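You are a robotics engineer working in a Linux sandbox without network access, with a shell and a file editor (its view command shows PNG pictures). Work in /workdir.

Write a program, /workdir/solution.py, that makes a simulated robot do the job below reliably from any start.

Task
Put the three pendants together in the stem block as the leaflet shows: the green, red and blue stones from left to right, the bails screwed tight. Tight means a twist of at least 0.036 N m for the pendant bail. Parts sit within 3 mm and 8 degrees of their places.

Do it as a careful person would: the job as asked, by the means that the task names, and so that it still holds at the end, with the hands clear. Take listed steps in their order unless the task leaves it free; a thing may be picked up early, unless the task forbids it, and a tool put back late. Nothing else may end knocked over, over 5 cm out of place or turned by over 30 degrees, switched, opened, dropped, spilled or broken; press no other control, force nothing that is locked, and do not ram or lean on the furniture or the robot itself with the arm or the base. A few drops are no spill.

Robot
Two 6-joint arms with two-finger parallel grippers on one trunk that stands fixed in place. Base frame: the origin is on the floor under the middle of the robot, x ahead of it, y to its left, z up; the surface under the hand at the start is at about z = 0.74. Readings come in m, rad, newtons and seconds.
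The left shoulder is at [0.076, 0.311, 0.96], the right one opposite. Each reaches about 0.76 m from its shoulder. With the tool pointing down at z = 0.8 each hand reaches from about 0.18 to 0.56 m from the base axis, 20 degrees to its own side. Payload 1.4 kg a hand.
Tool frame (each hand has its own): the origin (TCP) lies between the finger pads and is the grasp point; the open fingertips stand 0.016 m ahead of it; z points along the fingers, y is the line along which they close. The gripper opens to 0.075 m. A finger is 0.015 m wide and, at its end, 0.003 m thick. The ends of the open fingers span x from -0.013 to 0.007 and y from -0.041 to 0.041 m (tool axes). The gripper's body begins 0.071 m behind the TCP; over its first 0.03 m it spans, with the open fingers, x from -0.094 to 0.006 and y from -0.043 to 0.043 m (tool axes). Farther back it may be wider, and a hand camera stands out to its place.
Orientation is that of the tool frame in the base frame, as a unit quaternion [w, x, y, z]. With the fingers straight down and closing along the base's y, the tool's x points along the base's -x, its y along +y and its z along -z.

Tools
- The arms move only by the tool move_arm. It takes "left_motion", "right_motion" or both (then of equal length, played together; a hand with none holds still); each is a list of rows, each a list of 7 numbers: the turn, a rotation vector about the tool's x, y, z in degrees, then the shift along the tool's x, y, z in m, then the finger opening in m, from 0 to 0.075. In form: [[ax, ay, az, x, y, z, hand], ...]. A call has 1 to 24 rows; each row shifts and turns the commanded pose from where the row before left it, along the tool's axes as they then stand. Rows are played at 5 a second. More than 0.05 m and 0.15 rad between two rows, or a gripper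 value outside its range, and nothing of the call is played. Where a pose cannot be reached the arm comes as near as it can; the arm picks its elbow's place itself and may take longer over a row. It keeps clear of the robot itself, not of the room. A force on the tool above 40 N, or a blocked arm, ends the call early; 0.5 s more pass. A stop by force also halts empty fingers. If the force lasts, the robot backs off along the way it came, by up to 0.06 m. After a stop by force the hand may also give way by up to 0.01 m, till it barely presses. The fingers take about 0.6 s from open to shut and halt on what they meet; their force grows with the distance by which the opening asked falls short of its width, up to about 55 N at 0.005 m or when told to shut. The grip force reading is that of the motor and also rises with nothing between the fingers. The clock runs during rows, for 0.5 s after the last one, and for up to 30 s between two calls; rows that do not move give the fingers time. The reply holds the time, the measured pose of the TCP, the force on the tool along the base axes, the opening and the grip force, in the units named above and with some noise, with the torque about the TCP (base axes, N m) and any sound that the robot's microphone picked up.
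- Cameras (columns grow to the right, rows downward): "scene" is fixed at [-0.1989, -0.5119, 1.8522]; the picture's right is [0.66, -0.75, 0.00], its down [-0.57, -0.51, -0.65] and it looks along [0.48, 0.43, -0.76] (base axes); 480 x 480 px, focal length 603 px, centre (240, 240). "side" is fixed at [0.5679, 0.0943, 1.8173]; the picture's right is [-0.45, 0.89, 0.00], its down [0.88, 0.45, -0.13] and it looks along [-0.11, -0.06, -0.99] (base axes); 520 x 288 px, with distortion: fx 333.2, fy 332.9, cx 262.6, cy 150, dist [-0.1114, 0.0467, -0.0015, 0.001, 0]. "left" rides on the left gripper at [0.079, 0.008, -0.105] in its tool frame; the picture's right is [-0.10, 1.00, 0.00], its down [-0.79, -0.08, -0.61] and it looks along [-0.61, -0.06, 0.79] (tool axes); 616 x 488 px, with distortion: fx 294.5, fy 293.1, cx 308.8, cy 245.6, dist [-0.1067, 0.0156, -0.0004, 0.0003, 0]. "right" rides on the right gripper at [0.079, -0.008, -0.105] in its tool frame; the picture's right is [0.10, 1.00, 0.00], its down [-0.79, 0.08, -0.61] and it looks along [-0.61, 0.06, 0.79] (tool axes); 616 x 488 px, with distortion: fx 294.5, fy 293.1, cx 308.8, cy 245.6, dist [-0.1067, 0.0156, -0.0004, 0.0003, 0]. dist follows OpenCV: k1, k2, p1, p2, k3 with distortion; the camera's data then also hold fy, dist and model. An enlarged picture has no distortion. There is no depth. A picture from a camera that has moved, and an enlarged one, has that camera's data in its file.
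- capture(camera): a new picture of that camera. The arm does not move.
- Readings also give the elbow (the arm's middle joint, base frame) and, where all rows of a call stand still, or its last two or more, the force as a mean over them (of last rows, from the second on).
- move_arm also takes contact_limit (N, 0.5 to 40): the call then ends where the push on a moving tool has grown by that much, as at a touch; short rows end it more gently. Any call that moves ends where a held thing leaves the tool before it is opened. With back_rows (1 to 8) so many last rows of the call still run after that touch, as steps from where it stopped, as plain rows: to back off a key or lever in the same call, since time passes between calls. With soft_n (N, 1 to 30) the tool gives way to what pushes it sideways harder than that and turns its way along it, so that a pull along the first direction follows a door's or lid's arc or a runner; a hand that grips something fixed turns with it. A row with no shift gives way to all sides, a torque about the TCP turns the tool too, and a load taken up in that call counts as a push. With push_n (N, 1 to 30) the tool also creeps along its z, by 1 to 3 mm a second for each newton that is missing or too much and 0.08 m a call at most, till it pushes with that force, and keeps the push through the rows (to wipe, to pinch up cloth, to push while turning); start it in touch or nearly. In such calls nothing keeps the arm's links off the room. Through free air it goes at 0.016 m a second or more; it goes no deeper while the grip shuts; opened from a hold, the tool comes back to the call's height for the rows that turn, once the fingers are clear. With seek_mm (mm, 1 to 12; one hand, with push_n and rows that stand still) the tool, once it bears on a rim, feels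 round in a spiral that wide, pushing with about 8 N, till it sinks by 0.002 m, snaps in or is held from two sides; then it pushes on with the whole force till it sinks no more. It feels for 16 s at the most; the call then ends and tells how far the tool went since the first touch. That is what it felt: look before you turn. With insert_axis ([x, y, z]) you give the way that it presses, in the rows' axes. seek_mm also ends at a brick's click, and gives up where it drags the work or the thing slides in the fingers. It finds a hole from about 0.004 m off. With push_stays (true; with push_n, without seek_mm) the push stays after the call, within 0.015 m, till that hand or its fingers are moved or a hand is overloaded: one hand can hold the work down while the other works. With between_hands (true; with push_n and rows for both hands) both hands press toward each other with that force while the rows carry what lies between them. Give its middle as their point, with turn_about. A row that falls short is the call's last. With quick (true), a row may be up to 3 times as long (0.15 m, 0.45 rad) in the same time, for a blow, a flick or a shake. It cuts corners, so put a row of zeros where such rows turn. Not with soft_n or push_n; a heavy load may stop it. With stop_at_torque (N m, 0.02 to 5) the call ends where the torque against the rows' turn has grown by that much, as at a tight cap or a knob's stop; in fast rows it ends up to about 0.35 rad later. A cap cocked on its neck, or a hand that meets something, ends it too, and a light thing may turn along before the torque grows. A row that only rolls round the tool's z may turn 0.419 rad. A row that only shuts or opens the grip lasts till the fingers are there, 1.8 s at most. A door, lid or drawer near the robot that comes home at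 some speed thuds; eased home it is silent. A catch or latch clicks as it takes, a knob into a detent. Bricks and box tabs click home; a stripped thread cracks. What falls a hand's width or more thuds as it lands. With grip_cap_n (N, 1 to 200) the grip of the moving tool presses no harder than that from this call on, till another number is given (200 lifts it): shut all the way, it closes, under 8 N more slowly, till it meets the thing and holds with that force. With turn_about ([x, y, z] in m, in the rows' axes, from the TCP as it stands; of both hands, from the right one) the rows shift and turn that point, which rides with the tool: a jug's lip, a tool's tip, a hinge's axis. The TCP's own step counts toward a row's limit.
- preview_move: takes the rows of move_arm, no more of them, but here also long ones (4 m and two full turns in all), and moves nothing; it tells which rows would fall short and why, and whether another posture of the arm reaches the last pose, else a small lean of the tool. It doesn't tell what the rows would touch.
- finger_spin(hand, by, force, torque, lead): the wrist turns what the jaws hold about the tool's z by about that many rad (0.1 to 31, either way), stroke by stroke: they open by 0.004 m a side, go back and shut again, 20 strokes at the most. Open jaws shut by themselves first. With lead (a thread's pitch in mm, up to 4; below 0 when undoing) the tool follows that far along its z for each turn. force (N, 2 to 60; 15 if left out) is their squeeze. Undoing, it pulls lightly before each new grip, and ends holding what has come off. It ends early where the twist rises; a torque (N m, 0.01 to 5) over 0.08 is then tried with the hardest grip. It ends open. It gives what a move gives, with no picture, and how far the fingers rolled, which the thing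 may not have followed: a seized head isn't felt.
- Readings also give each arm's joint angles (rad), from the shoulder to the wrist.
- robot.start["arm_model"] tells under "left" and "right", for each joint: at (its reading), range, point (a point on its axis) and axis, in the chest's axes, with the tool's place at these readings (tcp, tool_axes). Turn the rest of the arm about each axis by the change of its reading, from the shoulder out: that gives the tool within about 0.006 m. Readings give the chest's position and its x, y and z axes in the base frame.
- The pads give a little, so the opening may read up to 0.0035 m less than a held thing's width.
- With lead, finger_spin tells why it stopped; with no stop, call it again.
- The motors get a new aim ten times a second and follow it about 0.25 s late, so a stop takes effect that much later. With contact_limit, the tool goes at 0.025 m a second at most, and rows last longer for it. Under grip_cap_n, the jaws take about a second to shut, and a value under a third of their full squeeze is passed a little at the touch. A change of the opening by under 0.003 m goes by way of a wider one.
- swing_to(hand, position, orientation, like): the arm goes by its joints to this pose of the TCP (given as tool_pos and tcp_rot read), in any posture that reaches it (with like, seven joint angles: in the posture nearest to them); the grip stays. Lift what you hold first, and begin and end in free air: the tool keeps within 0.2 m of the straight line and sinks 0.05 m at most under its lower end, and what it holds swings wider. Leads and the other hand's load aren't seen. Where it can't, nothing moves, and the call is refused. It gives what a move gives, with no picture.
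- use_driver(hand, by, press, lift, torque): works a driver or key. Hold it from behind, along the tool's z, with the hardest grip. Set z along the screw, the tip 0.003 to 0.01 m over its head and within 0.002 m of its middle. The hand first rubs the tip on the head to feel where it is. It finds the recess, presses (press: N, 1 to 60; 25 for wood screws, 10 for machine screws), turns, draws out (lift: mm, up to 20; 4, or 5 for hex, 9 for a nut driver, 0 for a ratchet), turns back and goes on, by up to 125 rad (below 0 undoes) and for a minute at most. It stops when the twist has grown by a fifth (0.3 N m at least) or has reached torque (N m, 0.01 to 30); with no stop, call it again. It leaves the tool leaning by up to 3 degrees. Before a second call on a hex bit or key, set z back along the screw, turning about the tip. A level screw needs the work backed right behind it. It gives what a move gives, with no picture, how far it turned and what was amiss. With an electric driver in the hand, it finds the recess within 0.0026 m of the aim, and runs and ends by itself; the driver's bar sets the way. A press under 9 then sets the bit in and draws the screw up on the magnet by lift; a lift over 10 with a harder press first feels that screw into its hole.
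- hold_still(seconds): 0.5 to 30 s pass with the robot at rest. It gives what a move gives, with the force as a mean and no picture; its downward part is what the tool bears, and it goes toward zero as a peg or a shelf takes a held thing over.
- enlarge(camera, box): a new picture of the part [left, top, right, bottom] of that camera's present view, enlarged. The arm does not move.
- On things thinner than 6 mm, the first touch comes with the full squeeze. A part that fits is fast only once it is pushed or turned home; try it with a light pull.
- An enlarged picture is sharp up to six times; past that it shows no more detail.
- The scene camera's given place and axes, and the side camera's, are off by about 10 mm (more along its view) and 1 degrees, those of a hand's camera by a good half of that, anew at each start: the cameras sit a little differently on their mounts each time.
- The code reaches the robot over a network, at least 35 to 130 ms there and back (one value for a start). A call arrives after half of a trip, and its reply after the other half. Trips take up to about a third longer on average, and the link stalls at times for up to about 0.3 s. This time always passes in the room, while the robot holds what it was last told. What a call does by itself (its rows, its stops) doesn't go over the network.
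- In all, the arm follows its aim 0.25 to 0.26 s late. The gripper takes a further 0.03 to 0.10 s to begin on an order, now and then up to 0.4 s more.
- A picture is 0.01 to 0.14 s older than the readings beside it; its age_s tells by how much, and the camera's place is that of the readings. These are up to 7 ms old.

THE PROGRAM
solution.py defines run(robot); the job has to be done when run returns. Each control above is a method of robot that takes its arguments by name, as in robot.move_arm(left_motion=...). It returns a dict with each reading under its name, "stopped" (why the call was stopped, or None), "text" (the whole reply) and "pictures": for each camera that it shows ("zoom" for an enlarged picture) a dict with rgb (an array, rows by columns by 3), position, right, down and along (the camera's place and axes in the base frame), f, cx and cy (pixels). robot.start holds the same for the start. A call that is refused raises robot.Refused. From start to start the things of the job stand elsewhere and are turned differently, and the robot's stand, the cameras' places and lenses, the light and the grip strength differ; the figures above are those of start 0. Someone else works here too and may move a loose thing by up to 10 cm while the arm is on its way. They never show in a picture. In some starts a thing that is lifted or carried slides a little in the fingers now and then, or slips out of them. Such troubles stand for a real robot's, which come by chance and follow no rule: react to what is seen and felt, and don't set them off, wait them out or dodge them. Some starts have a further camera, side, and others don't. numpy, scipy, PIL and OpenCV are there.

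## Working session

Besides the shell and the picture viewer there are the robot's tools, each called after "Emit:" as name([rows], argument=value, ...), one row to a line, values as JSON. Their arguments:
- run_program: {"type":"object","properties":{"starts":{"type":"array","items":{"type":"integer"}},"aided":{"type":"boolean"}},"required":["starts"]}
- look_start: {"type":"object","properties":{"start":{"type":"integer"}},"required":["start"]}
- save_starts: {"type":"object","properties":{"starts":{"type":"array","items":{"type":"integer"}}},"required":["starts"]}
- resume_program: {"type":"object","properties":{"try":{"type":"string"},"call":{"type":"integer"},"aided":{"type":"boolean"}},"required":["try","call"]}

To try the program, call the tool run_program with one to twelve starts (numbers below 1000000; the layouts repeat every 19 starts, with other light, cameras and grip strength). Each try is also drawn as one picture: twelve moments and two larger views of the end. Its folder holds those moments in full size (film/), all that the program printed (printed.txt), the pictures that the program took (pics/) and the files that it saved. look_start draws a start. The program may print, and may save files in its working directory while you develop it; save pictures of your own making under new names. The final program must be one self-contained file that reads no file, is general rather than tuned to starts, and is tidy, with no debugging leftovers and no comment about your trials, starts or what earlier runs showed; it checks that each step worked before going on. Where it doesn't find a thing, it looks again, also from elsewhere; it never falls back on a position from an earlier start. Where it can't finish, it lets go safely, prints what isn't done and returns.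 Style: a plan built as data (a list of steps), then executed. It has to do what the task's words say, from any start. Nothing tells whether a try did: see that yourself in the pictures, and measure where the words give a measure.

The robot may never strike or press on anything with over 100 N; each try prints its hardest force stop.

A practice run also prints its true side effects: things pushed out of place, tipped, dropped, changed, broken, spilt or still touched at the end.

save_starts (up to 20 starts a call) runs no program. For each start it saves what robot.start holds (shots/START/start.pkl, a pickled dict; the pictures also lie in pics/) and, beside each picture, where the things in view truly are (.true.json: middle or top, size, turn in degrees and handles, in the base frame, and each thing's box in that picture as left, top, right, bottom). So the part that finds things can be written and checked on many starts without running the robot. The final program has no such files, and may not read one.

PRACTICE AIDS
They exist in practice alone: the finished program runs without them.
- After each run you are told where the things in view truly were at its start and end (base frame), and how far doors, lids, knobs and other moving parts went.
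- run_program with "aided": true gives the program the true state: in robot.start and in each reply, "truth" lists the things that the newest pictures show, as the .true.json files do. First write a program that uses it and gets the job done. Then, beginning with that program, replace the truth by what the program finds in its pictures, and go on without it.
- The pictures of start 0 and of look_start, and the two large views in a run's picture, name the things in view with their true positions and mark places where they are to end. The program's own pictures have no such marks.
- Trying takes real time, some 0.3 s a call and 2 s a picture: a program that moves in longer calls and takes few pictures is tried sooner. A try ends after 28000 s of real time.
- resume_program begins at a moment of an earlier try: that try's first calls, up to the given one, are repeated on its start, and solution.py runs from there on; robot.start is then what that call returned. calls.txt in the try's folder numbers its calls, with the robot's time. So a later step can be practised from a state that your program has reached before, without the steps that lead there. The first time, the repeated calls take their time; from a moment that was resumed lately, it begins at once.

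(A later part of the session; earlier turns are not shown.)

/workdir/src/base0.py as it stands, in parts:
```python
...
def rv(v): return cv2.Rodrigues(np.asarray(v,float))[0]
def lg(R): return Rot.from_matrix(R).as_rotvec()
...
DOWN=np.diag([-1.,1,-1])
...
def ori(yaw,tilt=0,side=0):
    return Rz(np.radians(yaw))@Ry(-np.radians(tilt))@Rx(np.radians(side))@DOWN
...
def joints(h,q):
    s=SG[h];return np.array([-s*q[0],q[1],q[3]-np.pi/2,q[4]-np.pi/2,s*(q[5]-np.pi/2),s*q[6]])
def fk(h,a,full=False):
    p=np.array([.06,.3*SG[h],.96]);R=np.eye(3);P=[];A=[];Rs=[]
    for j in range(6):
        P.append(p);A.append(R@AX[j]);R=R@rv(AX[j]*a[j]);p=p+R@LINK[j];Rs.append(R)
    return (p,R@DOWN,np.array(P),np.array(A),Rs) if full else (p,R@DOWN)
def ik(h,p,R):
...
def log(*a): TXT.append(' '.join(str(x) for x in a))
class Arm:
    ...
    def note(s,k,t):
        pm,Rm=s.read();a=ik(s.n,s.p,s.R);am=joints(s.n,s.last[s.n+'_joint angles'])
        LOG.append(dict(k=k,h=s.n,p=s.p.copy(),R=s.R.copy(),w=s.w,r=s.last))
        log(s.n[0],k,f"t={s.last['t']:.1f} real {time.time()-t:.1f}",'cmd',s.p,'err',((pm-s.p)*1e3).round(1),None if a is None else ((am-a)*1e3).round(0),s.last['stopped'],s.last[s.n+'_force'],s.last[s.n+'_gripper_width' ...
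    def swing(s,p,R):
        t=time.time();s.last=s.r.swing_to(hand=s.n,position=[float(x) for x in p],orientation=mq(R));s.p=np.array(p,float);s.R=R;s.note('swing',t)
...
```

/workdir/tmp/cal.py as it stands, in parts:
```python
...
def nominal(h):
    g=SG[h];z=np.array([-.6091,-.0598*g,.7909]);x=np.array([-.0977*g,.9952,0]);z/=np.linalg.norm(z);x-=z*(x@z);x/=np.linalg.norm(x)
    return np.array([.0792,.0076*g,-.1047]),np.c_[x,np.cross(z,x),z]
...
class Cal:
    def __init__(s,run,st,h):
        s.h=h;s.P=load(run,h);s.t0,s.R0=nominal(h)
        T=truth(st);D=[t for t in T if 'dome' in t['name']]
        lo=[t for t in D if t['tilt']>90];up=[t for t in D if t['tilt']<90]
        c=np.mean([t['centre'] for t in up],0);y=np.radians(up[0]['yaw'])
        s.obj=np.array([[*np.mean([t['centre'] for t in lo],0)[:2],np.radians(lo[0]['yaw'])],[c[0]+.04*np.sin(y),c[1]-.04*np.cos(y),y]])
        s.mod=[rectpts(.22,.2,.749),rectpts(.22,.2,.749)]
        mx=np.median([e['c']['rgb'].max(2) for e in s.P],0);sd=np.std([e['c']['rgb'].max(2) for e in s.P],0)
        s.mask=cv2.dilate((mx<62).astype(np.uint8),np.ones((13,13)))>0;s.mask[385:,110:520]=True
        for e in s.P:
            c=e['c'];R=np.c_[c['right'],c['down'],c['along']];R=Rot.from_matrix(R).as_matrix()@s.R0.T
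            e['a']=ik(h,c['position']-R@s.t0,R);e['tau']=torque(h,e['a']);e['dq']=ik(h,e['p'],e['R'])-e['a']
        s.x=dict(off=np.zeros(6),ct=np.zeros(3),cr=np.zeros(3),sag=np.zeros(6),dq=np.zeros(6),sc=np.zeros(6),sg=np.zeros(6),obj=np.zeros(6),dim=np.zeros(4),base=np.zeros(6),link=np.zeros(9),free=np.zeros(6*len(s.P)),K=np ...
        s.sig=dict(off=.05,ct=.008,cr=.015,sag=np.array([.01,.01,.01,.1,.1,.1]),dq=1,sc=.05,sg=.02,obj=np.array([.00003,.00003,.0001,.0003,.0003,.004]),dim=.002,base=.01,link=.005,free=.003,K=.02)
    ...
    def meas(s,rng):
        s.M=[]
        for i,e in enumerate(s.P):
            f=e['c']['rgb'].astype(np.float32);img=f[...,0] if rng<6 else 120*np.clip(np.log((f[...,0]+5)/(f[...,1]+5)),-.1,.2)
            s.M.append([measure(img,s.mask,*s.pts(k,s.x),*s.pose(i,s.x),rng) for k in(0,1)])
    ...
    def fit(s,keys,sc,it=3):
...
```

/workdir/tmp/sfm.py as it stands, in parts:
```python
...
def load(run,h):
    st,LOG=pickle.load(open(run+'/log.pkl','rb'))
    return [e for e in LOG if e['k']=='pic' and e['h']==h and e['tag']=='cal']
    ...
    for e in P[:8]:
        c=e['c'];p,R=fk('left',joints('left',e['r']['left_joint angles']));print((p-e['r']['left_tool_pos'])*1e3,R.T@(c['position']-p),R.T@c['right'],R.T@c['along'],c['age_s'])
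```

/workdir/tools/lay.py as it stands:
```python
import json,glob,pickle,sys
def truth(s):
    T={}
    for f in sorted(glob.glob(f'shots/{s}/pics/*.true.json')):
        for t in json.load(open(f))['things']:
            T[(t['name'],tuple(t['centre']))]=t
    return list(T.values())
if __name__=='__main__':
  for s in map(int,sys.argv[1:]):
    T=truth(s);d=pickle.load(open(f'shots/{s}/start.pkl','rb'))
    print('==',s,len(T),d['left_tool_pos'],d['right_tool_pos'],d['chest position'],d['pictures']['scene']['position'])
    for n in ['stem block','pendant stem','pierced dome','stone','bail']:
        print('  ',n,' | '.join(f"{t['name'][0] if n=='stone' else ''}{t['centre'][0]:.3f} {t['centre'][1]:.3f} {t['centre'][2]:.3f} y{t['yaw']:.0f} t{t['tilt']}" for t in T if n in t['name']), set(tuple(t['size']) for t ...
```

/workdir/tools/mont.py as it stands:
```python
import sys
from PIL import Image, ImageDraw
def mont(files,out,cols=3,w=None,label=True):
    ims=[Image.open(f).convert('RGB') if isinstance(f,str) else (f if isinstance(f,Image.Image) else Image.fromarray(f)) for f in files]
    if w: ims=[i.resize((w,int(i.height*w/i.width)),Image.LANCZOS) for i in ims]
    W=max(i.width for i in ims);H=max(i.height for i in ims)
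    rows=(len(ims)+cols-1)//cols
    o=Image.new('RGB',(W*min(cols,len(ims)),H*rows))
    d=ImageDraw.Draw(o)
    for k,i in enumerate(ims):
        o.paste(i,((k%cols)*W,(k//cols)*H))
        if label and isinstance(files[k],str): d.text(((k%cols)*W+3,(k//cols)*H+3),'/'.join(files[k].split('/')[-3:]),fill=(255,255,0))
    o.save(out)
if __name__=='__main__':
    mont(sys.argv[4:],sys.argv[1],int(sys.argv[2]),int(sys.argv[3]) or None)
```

```bash
cd /workdir; cat > tmp/v.py <<'E'
import sys;sys.path[:0]=['tools','src']
from base0 import *
from mont import mont
import glob
def fuse(h,r):
    a=joints(h,r[h+'_joint angles']);p,R,P,A,_=fk(h,a,True)
    J=np.cross(A,p-P).T;E=np.cross(A,P[2]-P).T*[1,1,0,0,0,0]
    M=np.r_[np.eye(6)/5e-4,J/1e-4,E/1e-4];b=np.r_[np.zeros(6),(r[h+'_tool_pos']-p)/1e-4,(r[h+'_elbow']-P[2])/1e-4]
    return a+np.linalg.lstsq(M,b,rcond=None)[0]
img=np.full((900,1800,3),255,np.uint8);B=[]
for k,d in enumerate(sorted(glob.glob('runs/009*'))):
    st,LOG=pickle.load(open(d+'/log.pkl','rb'))
    S=[e for e in LOG if e['k']=='step']
    C=np.array([ik('right',e['p'],e['R']) for e in S]);A=np.array([fuse('right',e['r']) for e in S])
    for j in range(6):
        c0=(C[:,j].max()+C[:,j].min())/2;o=np.array([150+300*j,150+300*k]);sc=5000*(2 if j==0 else 1)
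        cv2.line(img,tuple(o+[-140,140]),tuple(o+[140,-140]),(200,200,200))
        pts=(o+np.c_[C[:,j]-c0,c0-A[:,j]]*sc).astype(np.int32);cv2.polylines(img,[pts],False,(0,0,255),1,cv2.LINE_AA)
        for p in pts: cv2.circle(img,tuple(p),2,(255,0,0),-1)
    B+=[e['c']['rgb'][::-1,::-1] for e in LOG if e.get('tag')=='beam']
print([(e['tag'],e['c']['f'],e['c']['cx'],e['c']['cy']) for e in LOG if e['k']=='pic'][:7])
mont([img],'tmp/m.png');mont(B[:2],'tmp/m2.png',2)
E
python tmp/v.py
```

```text
[('fing', 294.5, 308.8, 245.6), ('fing1', 242.1, 309.3, 244.9), ('fing2', 679.6, 311.3, 248.7), ('fing1', 242.1, 309.3, 244.9), ('fing2', 679.6, 311.3, 248.7), ('fing6', 1746.1, 316.0, 400.9), ('beam', 242.1, 309.3, 244.9)]
```

View /workdir/tmp/m.png

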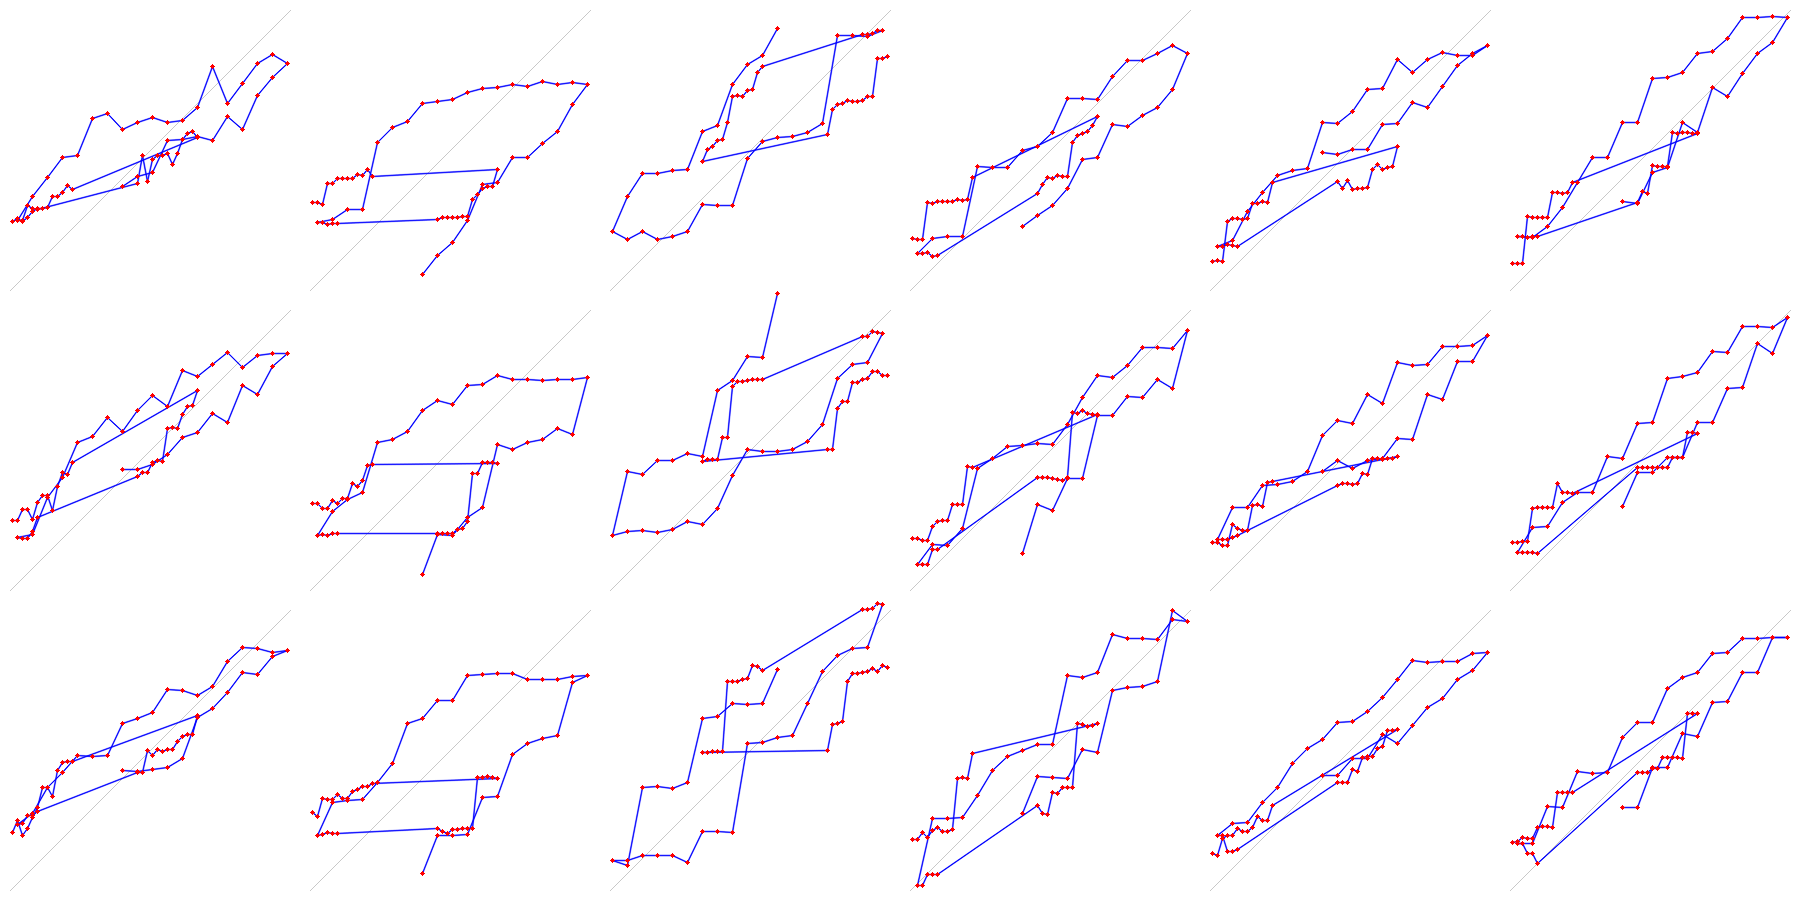

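View /workdir/tmp/m2.png

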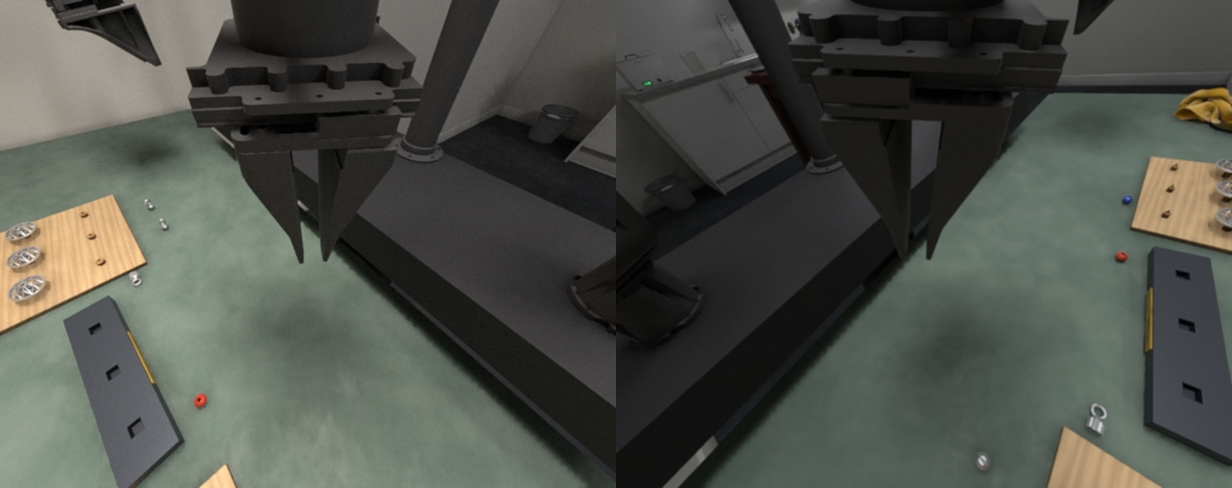

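```bash
cd /workdir; cat > tmp/v.py <<'E'
import sys;sys.path[:0]=['tools','src','tmp']
from cal import *
st,LOG=pickle.load(open('runs/009_start8/log.pkl','rb'))
S=[e for e in LOG if e['k']=='step']
for e in S[:14]:
    r=e['r'];a=joints('right',r['right_joint angles']);p,R,P,A,_=fk('right',a,True)
    print(r['t'],r['right_joint angles'],((r['right_tool_pos']-p)*1e3).round(1),((r['right_elbow']-P[2])*1e3).round(1),r['chest position'],r['left_tool_pos'])
# finger outline on the plane x = 0.006 with the calibrated mounts
img=np.full((900,1500,3),255,np.uint8);cols=[(255,0,0),(0,160,0),(0,0,255),(200,0,200),(0,170,170)]
for k,(s,h) in enumerate([(8,'left'),(8,'right'),(9,'left'),(9,'right'),(2,'left')]):
    c=Cal(f'runs/005_start{s}',s,h);B=['off','ct','cr','obj','dim']
    for rng in(40,30,15,8,4,3,3):
        c.meas(rng);r=c.fit(B+['sag','dq','base','sg']*(rng<10),rng/6)
    c.fit(B+['sag','dq','base','sg','free'],.3)
    t=c.t0+c.x['ct'];R=c.R0@rv(c.x['cr']);print(s,h,c.x['ct'],c.x['cr'],c.sd['ct'],c.sd['cr'])
    for e in pickle.load(open(f'runs/005_start{s}/log.pkl','rb'))[1]:
        if e.get('tag')=='fing2' and e['h']==h and e['r'][h+'_gripper_width']>.02:
            p=e['c'];f=cv2.GaussianBlur(p['rgb'].astype(np.float32),(0,0),.8);m=(f[...,1]<.5*(np.median(f[100:200,:,1])+38)).astype(np.uint8);m[:150]=0
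            w=e['r'][h+'_gripper_width']
            for cn in cv2.findContours(m,cv2.RETR_EXTERNAL,cv2.CHAIN_APPROX_NONE)[0]:
                if len(cn)<400: continue
                u=cn[:,0]+.5;d=np.c_[(u[:,0]-p['cx'])/p['f'],(u[:,1]-p['cy'])/p['f'],np.ones(len(u))]@R.T
                X=t+d*((.006-t[0])/d[:,0])[:,None]
                o=100+500*int(round(w/.025)-1)
                for x in X: cv2.circle(img,(int(o+(abs(x[1])-w/2)*1e4),int(250-x[2]*1e4)),0,cols[k],-1)
for o in(100,600,1100):
    for y in range(0,31,5): cv2.line(img,(o+y*10,0),(o+y*10,900),(220,220,220));cv2.putText(img,str(y),(o+y*10,15),0,.4,(0,0,0))
for z in range(-60,21,10): cv2.line(img,(0,250-z*10),(1500,250-z*10),(220,220,220));cv2.putText(img,str(z),(0,250-z*10),0,.4,(0,0,0))
mont([img],'tmp/m.png')
st,LOG=pickle.load(open('runs/009_start2/log.pkl','rb'))
c=[e for e in LOG if e.get('tag')=='beam'][0]['c']
for u,z in(((560,487),.74),((420,345),.74),((615,425),.9),((380,225),.9),((615,425),.87),((380,225),.87)):
    u=np.array([616,488])-u;d=np.c_[c['right'],c['down'],c['along']]@[(u[0]-c['cx'])/c['f'],(u[1]-c['cy'])/c['f'],1];print(c['position']+d*(z-c['position'][2])/d[2])
E
python tmp/v.py
```

```text
32.4 [0.895, 0.695, 0.0, 1.485, 0.955, 1.566, 0.024] [-0.3 -0.1 -0.2] [-0.4  0.6  0.2] [0.0001, 0.0, 0.9601] [0.2485, 0.4174, 0.9597]
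33.2 [0.895, 0.703, 0.0, 1.473, 0.965, 1.564, 0.017] [-0.1  0.2  0.1] [-0.6  0.2 -0.4] [0.0001, 0.0, 0.9601] [0.2485, 0.4174, 0.9597]
34.0 [0.895, 0.703, 0.0, 1.473, 0.963, 1.566, 0.017] [-0.5  0.2  0.2] [-0.6  0.2 -0.4] [0.0001, 0.0, 0.9601] [0.2485, 0.4175, 0.9597]
34.8 [0.897, 0.707, 0.0, 1.468, 0.97, 1.564, 0.014] [-0.  -0.   0.2] [-0.3  0.3  0.3] [0.0001, 0.0, 0.9601] [0.2485, 0.4175, 0.9597]
35.6 [0.899, 0.709, 0.0, 1.466, 0.97, 1.564, 0.014] [-0.1  0.   0.2] [-0.3 -0.4 -0.4] [0.0001, 0.0, 0.9601] [0.2486, 0.4175, 0.9598]
36.4 [0.901, 0.721, 0.0, 1.454, 0.983, 1.56, 0.007] [0.7 0.1 0.2] [ 0.5 -0.3 -0.3] [0.0001, 0.0, 0.9601] [0.2486, 0.4175, 0.9598]
37.2 [0.901, 0.721, 0.0, 1.454, 0.983, 1.56, 0.007] [0.2 0.4 0.4] [-0.6 -0.3 -0.3] [0.0001, 0.0, 0.9601] [0.2486, 0.4176, 0.9598]
38.0 [0.901, 0.721, 0.0, 1.452, 0.986, 1.552, 0.0] [-0.3 -0.1 -0.1] [ 0.4 -0.3 -0.5] [0.0001, 0.0, 0.9601] [0.2486, 0.4176, 0.9598]
38.8 [0.904, 0.723, 0.0, 1.452, 0.986, 1.552, 0.0] [-0.   0.   0.3] [-0.4 -0.1  0.1] [0.0001, 0.0, 0.9601] [0.2487, 0.4176, 0.9598]
39.6 [0.904, 0.724, 0.0, 1.449, 0.99, 1.545, -0.009] [-0.1 -0.1 -0.3] [ 0.5 -0.1  0.2] [0.0001, 0.0, 0.9601] [0.2487, 0.4176, 0.9598]
40.4 [0.906, 0.724, 0.0, 1.449, 0.988, 1.545, -0.007] [-0.4 -0.1  0. ] [-0.2 -0.4  0.2] [0.0001, 0.0, 0.9601] [0.2487, 0.4176, 0.9598]
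41.2 [0.908, 0.735, 0.0, 1.436, 1.0, 1.539, -0.014] [ 0.1 -0.4 -0.3] [-0.2 -0.3  0.3] [0.0001, 0.0, 0.9601] [0.2487, 0.4177, 0.9598]
42.0 [0.908, 0.735, 0.0, 1.438, 0.997, 1.541, -0.012] [0.6 0.2 0.1] [-0.2 -0.3  0.3] [0.0001, 0.0, 0.9601] [0.2489, 0.4177, 0.9599]
42.7 [0.908, 0.735, 0.0, 1.438, 0.997, 1.541, -0.012] [ 0.6 -0.   0.1] [-0.2 -0.3  0.3] [0.0001, 0.0, 0.9601] [0.2489, 0.4177, 0.9599]
8 left [ 0.0051  0.0026 -0.0008] [0.0009 0.0055 0.0027] [0.0013 0.0021 0.0028] [0.0053 0.0093 0.0114]
8 right [ 0.0008 -0.0007  0.0079] [0.0057 0.0007 0.0018] [0.0012 0.002  0.0024] [0.0046 0.0092 0.0114]
9 left [-0.0011  0.0065  0.0029] [ 0.0021 -0.005  -0.0075] [0.0013 0.0021 0.0028] [0.0052 0.0093 0.0114]
9 right [-0.0017 -0.0012  0.0039] [-0.0075  0.009   0.008 ] [0.0012 0.002  0.0023] [0.0045 0.0093 0.0114]
2 left [ 0.009   0.0043 -0.0086] [ 0.0073 -0.0028  0.0018] [0.0012 0.0022 0.0027] [0.0052 0.0092 0.0114]
[0.1632 0.3474 0.74  ]
[0.1621 0.1873 0.74  ]
[0.204  0.2796 0.9   ]
[0.1914 0.0948 0.9   ]
[0.177  0.2952 0.87  ]
[0.1621 0.0765 0.87  ]
```

View /workdir/tmp/m.png

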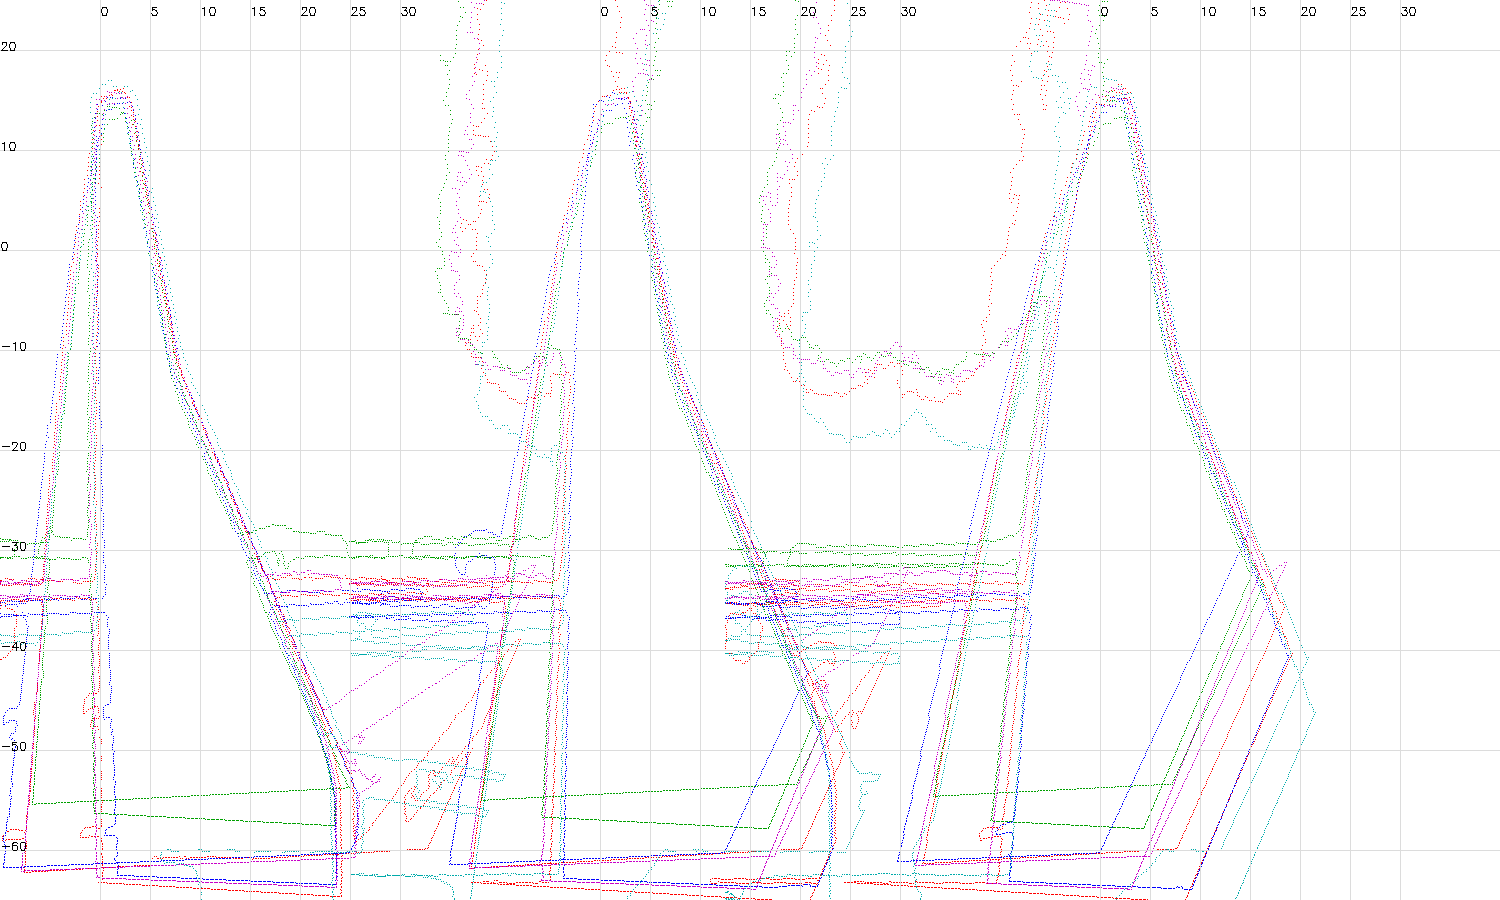

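```bash
cd /workdir; cat src/base0.py - > solution.py <<'E'
def play(A,Q,tag):
    rows=[]
    for a in Q:
        p,R=fk(A.n,a);rows.append([float(x) for x in [*np.degrees(lg(A.R.T@R)),*(A.R.T@(p-A.p)),A.w]]);A.p,A.R=p,R
    t=time.time();A.last=A.r.move_arm(**{A.n+'_motion':rows});A.note(tag,t)
    c=A.r.enlarge(camera=A.n,box=[280,200,380,280])['pictures']['zoom'];del c['rgb'];LOG[-1]['c']=c
def main(robot):
    R=Arm(robot,'right')
    R.swing([.3,0,.83],ori(50,0))
    a0=ik('right',R.p,R.R);s=np.array([.5,1,-1,1,1,1])*1e-3
    back=np.array([20,55,-55,35,35,35])*1e-3
    for k in range(30):
        a=a0+k*s;play(R,[a-back,a-back,a],'stroke')
    for k in range(20):
        a=a0+k*s;play(R,[a-back,a-back,a-back/4,a,a,a],'stroke2')
    for k in range(30):
        a=a+1.5*s;play(R,[a],'step')
E
cat > tmp/v.py <<'E'
import sys;sys.path[:0]=['tools','src','tmp']
from cal import *
import glob
t0,R0=nominal('right')
def ang(c):
    R=Rot.from_matrix(np.c_[c['right'],c['down'],c['along']]).as_matrix()@R0.T;return ik('right',c['position']-R@t0,R)
img=np.full((600,1800,3),255,np.uint8)
for k,d in enumerate(sorted(glob.glob('runs/010*'))):
    st,LOG=pickle.load(open(d+'/log.pkl','rb'))
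    for tag,col in(('stroke',(255,0,0)),('stroke2',(0,150,0)),('step',(0,0,255))):
        S=[e for e in LOG if e['k']==tag]
        C=np.array([ik('right',e['p'],e['R']) for e in S]);A=np.array([ang(e['c']) for e in S])
        if tag=='stroke': c0=C[0]
        E=np.array([e['r']['right_tool_pos']-e['p'] for e in S])
        print(d,tag,((C-A).mean(0)*1e3).round(1),((C-A).std(0)*1e3).round(1),(E.std(0)*1e3).round(2))
        for j in range(6):
            sg=-1 if j==2 else 1;o=np.array([10+300*j,220+300*k]);sc=4000*(2 if j==0 else 1)*sg
            pts=(o+np.c_[C[:,j]-c0[j],c0[j]-A[:,j]]*sc).astype(np.int32);cv2.polylines(img,[pts],False,col,1,cv2.LINE_AA)
            cv2.line(img,tuple(o),tuple(o+[200,-200]),(200,200,200))
mont([img],'tmp/m.png')
E
```

```text
(no output)
```

Emit:
run_program(starts=[8,9])

```text
start 8: the program ran to its end; ended at 106 s after 161 calls; force stops 0; side effects: none; picture: runs/010_start8/film.png
truly, at the start (base frame, m): stem block middle [0.468, 0.01, 0.75], turned 179.0 degrees; pendant stem middle [0.595, 0.34, 0.774], turned -90.0 degrees; pierced dome middle [0.53, 0.34, 0.765], turned -90.0 degrees; green stone bead middle [0.689, 0.347, 0.746], turned -47.0 degrees; pierced dome middle [0.57, -0.18, 0.767], turned -90.0 degrees; pendant stem middle [0.595, 0.27, 0.774], turned -90.0 degrees; pierced dome middle [0.53, 0.27, 0.765], turned -90.0 degrees; red stone bead middle [0.435, 0.237, 0.755], turned 37.0 degrees; pierced dome middle [0.57, -0.25, 0.767], turned -90.0 degrees; pendant stem middle [0.595, 0.2, 0.774], turned -90.0 degrees; pierced dome middle [0.53, 0.2, 0.765], turned -90.0 degrees; blue stone bead middle [0.457, 0.397, 0.746], turned -119.0 degrees; pierced dome middle [0.57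, -0.32, 0.767], turned -90.0 degrees; pendant bail middle [0.468, -0.119, 0.746], turned 14.0 degrees; pendant bail middle [0.418, -0.251, 0.752], turned -144.0 degrees; pendant bail middle [0.432, -0.334, 0.761], turned -146.0 degrees
truly, at the end (base frame, m): stem block middle [0.468, 0.01, 0.75], turned 179.0 degrees; pendant stem middle [0.595, 0.34, 0.774], turned -90.0 degrees; pierced dome middle [0.53, 0.34, 0.765], turned -90.0 degrees; green stone bead middle [0.689, 0.347, 0.746], turned -47.0 degrees; pierced dome middle [0.57, -0.18, 0.767], turned -90.0 degrees; pendant stem middle [0.595, 0.27, 0.774], turned -90.0 degrees; pierced dome middle [0.53, 0.27, 0.765], turned -90.0 degrees; red stone bead middle [0.435, 0.237, 0.755], turned 37.0 degrees; pierced dome middle [0.57, -0.25, 0.767], turned -90.0 degrees; pendant stem middle [0.595, 0.2, 0.774], turned -90.0 degrees; pierced dome middle [0.53, 0.2, 0.765], turned -90.0 degrees; blue stone bead middle [0.457, 0.397, 0.746], turned -119.0 degrees; pierced dome middle [0.57, -0.32, 0.767], turned -90.0 degrees; pendant bail middle [0.468, -0.119, 0.746], turned 14.0 degrees; pendant bail middle [0.418, -0.251, 0.752], turned -144.0 degrees; pendant bail middle [0.432, -0.334, 0.761], turned -146.0 degrees

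start 9: the program ran to its end; ended at 101 s after 161 calls; force stops 0; side effects: none; picture: runs/010_start9/film.png
truly, at the start (base frame, m): stem block middle [0.437, -0.021, 0.75], turned 148.0 degrees; pendant stem middle [0.595, 0.34, 0.774], turned -90.0 degrees; pierced dome middle [0.53, 0.34, 0.765], turned -90.0 degrees; green stone bead middle [0.655, 0.3, 0.746], turned -126.0 degrees; pierced dome middle [0.57, -0.18, 0.767], turned -90.0 degrees; pendant stem middle [0.595, 0.27, 0.774], turned -90.0 degrees; pierced dome middle [0.53, 0.27, 0.765], turned -90.0 degrees; red stone bead middle [0.523, -0.022, 0.746], turned 55.0 degrees; pierced dome middle [0.57, -0.25, 0.767], turned -90.0 degrees; pendant stem middle [0.595, 0.2, 0.774], turned -90.0 degrees; pierced dome middle [0.53, 0.2, 0.765], turned -90.0 degrees; blue stone bead middle [0.413, 0.183, 0.746], turned 171.0 degrees; pierced dome middle [0.57, -0.32, 0.767], turned -90.0 degrees; pendant bail middle [0.432, -0.183, 0.761], turned 46.0 degrees; pendant bail middle [0.408, -0.277, 0.752], turned -169.0 degrees; pendant bail middle [0.555, -0.379, 0.752], turned 152.0 degrees
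truly, at the end (base frame, m): stem block middle [0.437, -0.021, 0.75], turned 148.0 degrees; pendant stem middle [0.595, 0.34, 0.774], turned -90.0 degrees; pierced dome middle [0.53, 0.34, 0.765], turned -90.0 degrees; green stone bead middle [0.655, 0.3, 0.746], turned -126.0 degrees; pierced dome middle [0.57, -0.18, 0.767], turned -90.0 degrees; pendant stem middle [0.595, 0.27, 0.774], turned -90.0 degrees; pierced dome middle [0.53, 0.27, 0.765], turned -90.0 degrees; red stone bead middle [0.523, -0.022, 0.746], turned 55.0 degrees; pierced dome middle [0.57, -0.25, 0.767], turned -90.0 degrees; pendant stem middle [0.595, 0.2, 0.774], turned -90.0 degrees; pierced dome middle [0.53, 0.2, 0.765], turned -90.0 degrees; blue stone bead middle [0.413, 0.183, 0.746], turned 171.0 degrees; pierced dome middle [0.57, -0.32, 0.767], turned -90.0 degrees; pendant bail middle [0.432, -0.183, 0.761], turned 46.0 degrees; pendant bail middle [0.408, -0.277, 0.752], turned -169.0 degrees; pendant bail middle [0.555, -0.379, 0.752], turned 152.0 degrees
```

```bash
cd /workdir; python tmp/v.py
```

```text
runs/010_start8 stroke [  9.3  13.  -11.6   7.9   5.9   2.9] [2.1 3.9 5.7 4.3 2.1 2.7] [0.7  0.71 0.85]
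runs/010_start8 stroke2 [ 8.5  9.7 -9.7  7.8  5.4  3.3] [1.4 4.1 4.9 3.7 1.6 2.2] [0.48 0.57 0.73]
runs/010_start8 step [ 6.1  6.7 -7.7  5.8  6.9  3.4] [1.4 2.7 3.  3.3 2.  2.5] [0.6  0.49 0.45]
runs/010_start9 stroke [  8.5  16.7 -14.2   9.6   4.9   1.3] [1.6 3.8 5.8 3.9 1.8 2.3] [0.58 0.65 0.78]
runs/010_start9 stroke2 [  6.8  14.6 -15.1  13.2   5.3   1.9] [1.6 4.4 5.5 4.1 1.6 2.1] [0.81 0.52 0.76]
runs/010_start9 step [  5.8  12.  -14.5  10.5   5.7   1.8] [1.3 2.3 2.7 3.  1.3 2. ] [0.64 0.28 0.48]
```

View /workdir/tmp/m.png

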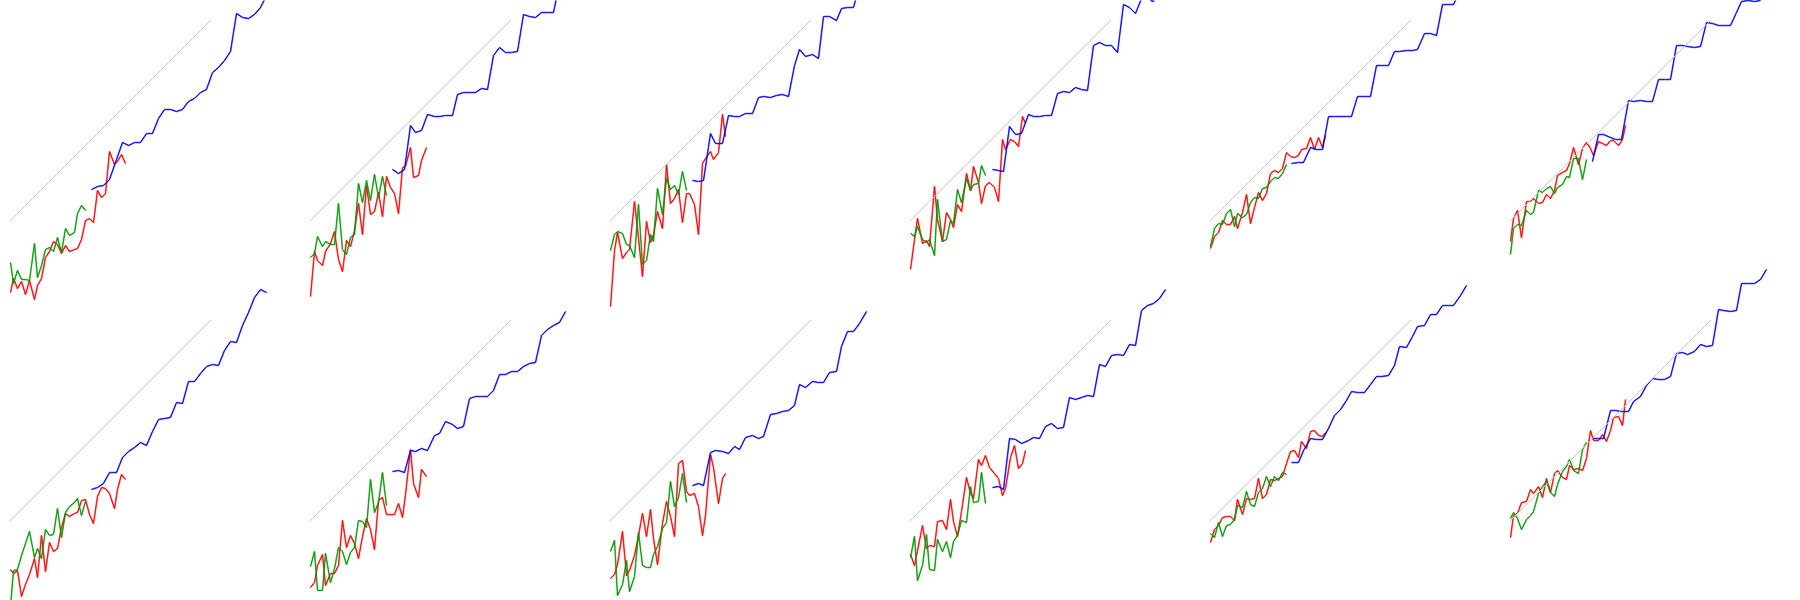

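```bash
cd /workdir; cat src/base0.py - > solution.py <<'E'
def play(A,P,tag):
    rows=[]
    for p in P:
        rows.append([float(x) for x in [0,0,0,*(A.R.T@(p-A.p)),A.w]]);A.p=p
    t=time.time();A.last=A.r.move_arm(**{A.n+'_motion':rows});A.note(tag,t)
def main(robot):
    R=Arm(robot,'right')
    R.swing([.3,0,.83],ori(50,0))
    p0=R.p.copy();B=R.R@DOWN
    for k in range(12): play(R,[p0+[0,0,.02],p0+[0,0,.02],p0],'stroke')
    for k in range(10): play(R,[p0],'still')
    for d,n in(([0,0,-.4],30),([.3,0,0],30),([-.3,0,0],30),([0,.3,0],30),([0,-.3,0],30)):
        for k in range(n): play(R,[R.p+B@d*1e-3],'step')
E
cat > tmp/v.py <<'E'
import sys;sys.path[:0]=['tools','src','tmp']
from cal import *
import glob
img=np.full((900,1800,3),255,np.uint8)
for k,d in enumerate(sorted(glob.glob('runs/011*'))):
    st,LOG=pickle.load(open(d+'/log.pkl','rb'));S=LOG[1:];B=S[0]['R']@DOWN
    C=np.array([e['p']-S[0]['p'] for e in S])@B;A=np.array([e['r']['right_tool_pos']-S[0]['p'] for e in S])@B
    for j in range(3):
        o=[250,550,640][j]
        for m in range(-12,10): cv2.line(img,(0,o-m*20),(8,o-m*20),(0,0,0))
        for Y,col in((C,(180,180,180)),(A,[(255,0,0),(0,0,255)][k])):
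            pts=np.c_[20+np.arange(len(Y))*10,o-Y[:,j]*2e4].astype(np.int32);cv2.polylines(img,[pts],False,col,1,cv2.LINE_AA)
mont([img],'tmp/m.png')
E
```

```text
(no output)
```

Emit:
run_program(starts=[8])

```text
start 8: the program ran to its end; ended at 144 s after 173 calls; force stops 0; side effects: none; picture: runs/011_start8/film.png
truly, at the start (base frame, m): stem block middle [0.468, 0.01, 0.75], turned 179.0 degrees; pendant stem middle [0.595, 0.34, 0.774], turned -90.0 degrees; pierced dome middle [0.53, 0.34, 0.765], turned -90.0 degrees; green stone bead middle [0.689, 0.347, 0.746], turned -47.0 degrees; pierced dome middle [0.57, -0.18, 0.767], turned -90.0 degrees; pendant stem middle [0.595, 0.27, 0.774], turned -90.0 degrees; pierced dome middle [0.53, 0.27, 0.765], turned -90.0 degrees; red stone bead middle [0.435, 0.237, 0.755], turned 37.0 degrees; pierced dome middle [0.57, -0.25, 0.767], turned -90.0 degrees; pendant stem middle [0.595, 0.2, 0.774], turned -90.0 degrees; pierced dome middle [0.53, 0.2, 0.765], turned -90.0 degrees; blue stone bead middle [0.457, 0.397, 0.746], turned -119.0 degrees; pierced dome middle [0.57, -0.32, 0.767], turned -90.0 degrees; pendant bail middle [0.468, -0.119, 0.746], turned 14.0 degrees; pendant bail middle [0.418, -0.251, 0.752], turned -144.0 degrees; pendant bail middle [0.432, -0.334, 0.761], turned -146.0 degrees
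truly, at the end (base frame, m): stem block middle [0.468, 0.01, 0.75], turned 179.0 degrees; pendant stem middle [0.595, 0.34, 0.774], turned -90.0 degrees; pierced dome middle [0.53, 0.34, 0.765], turned -90.0 degrees; green stone bead middle [0.689, 0.347, 0.746], turned -47.0 degrees; pierced dome middle [0.57, -0.18, 0.767], turned -90.0 degrees; pendant stem middle [0.595, 0.27, 0.774], turned -90.0 degrees; pierced dome middle [0.53, 0.27, 0.765], turned -90.0 degrees; red stone bead middle [0.435, 0.237, 0.755], turned 37.0 degrees; pierced dome middle [0.57, -0.25, 0.767], turned -90.0 degrees; pendant stem middle [0.595, 0.2, 0.774], turned -90.0 degrees; pierced dome middle [0.53, 0.2, 0.765], turned -90.0 degrees; blue stone bead middle [0.457, 0.397, 0.746], turned -119.0 degrees; pierced dome middle [0.57, -0.32, 0.767], turned -90.0 degrees; pendant bail middle [0.468, -0.119, 0.746], turned 14.0 degrees; pendant bail middle [0.418, -0.251, 0.752], turned -144.0 degrees; pendant bail middle [0.432, -0.334, 0.761], turned -146.0 degrees
```

```bash
cd /workdir; python tmp/v.py
```

```text
(no output)
```

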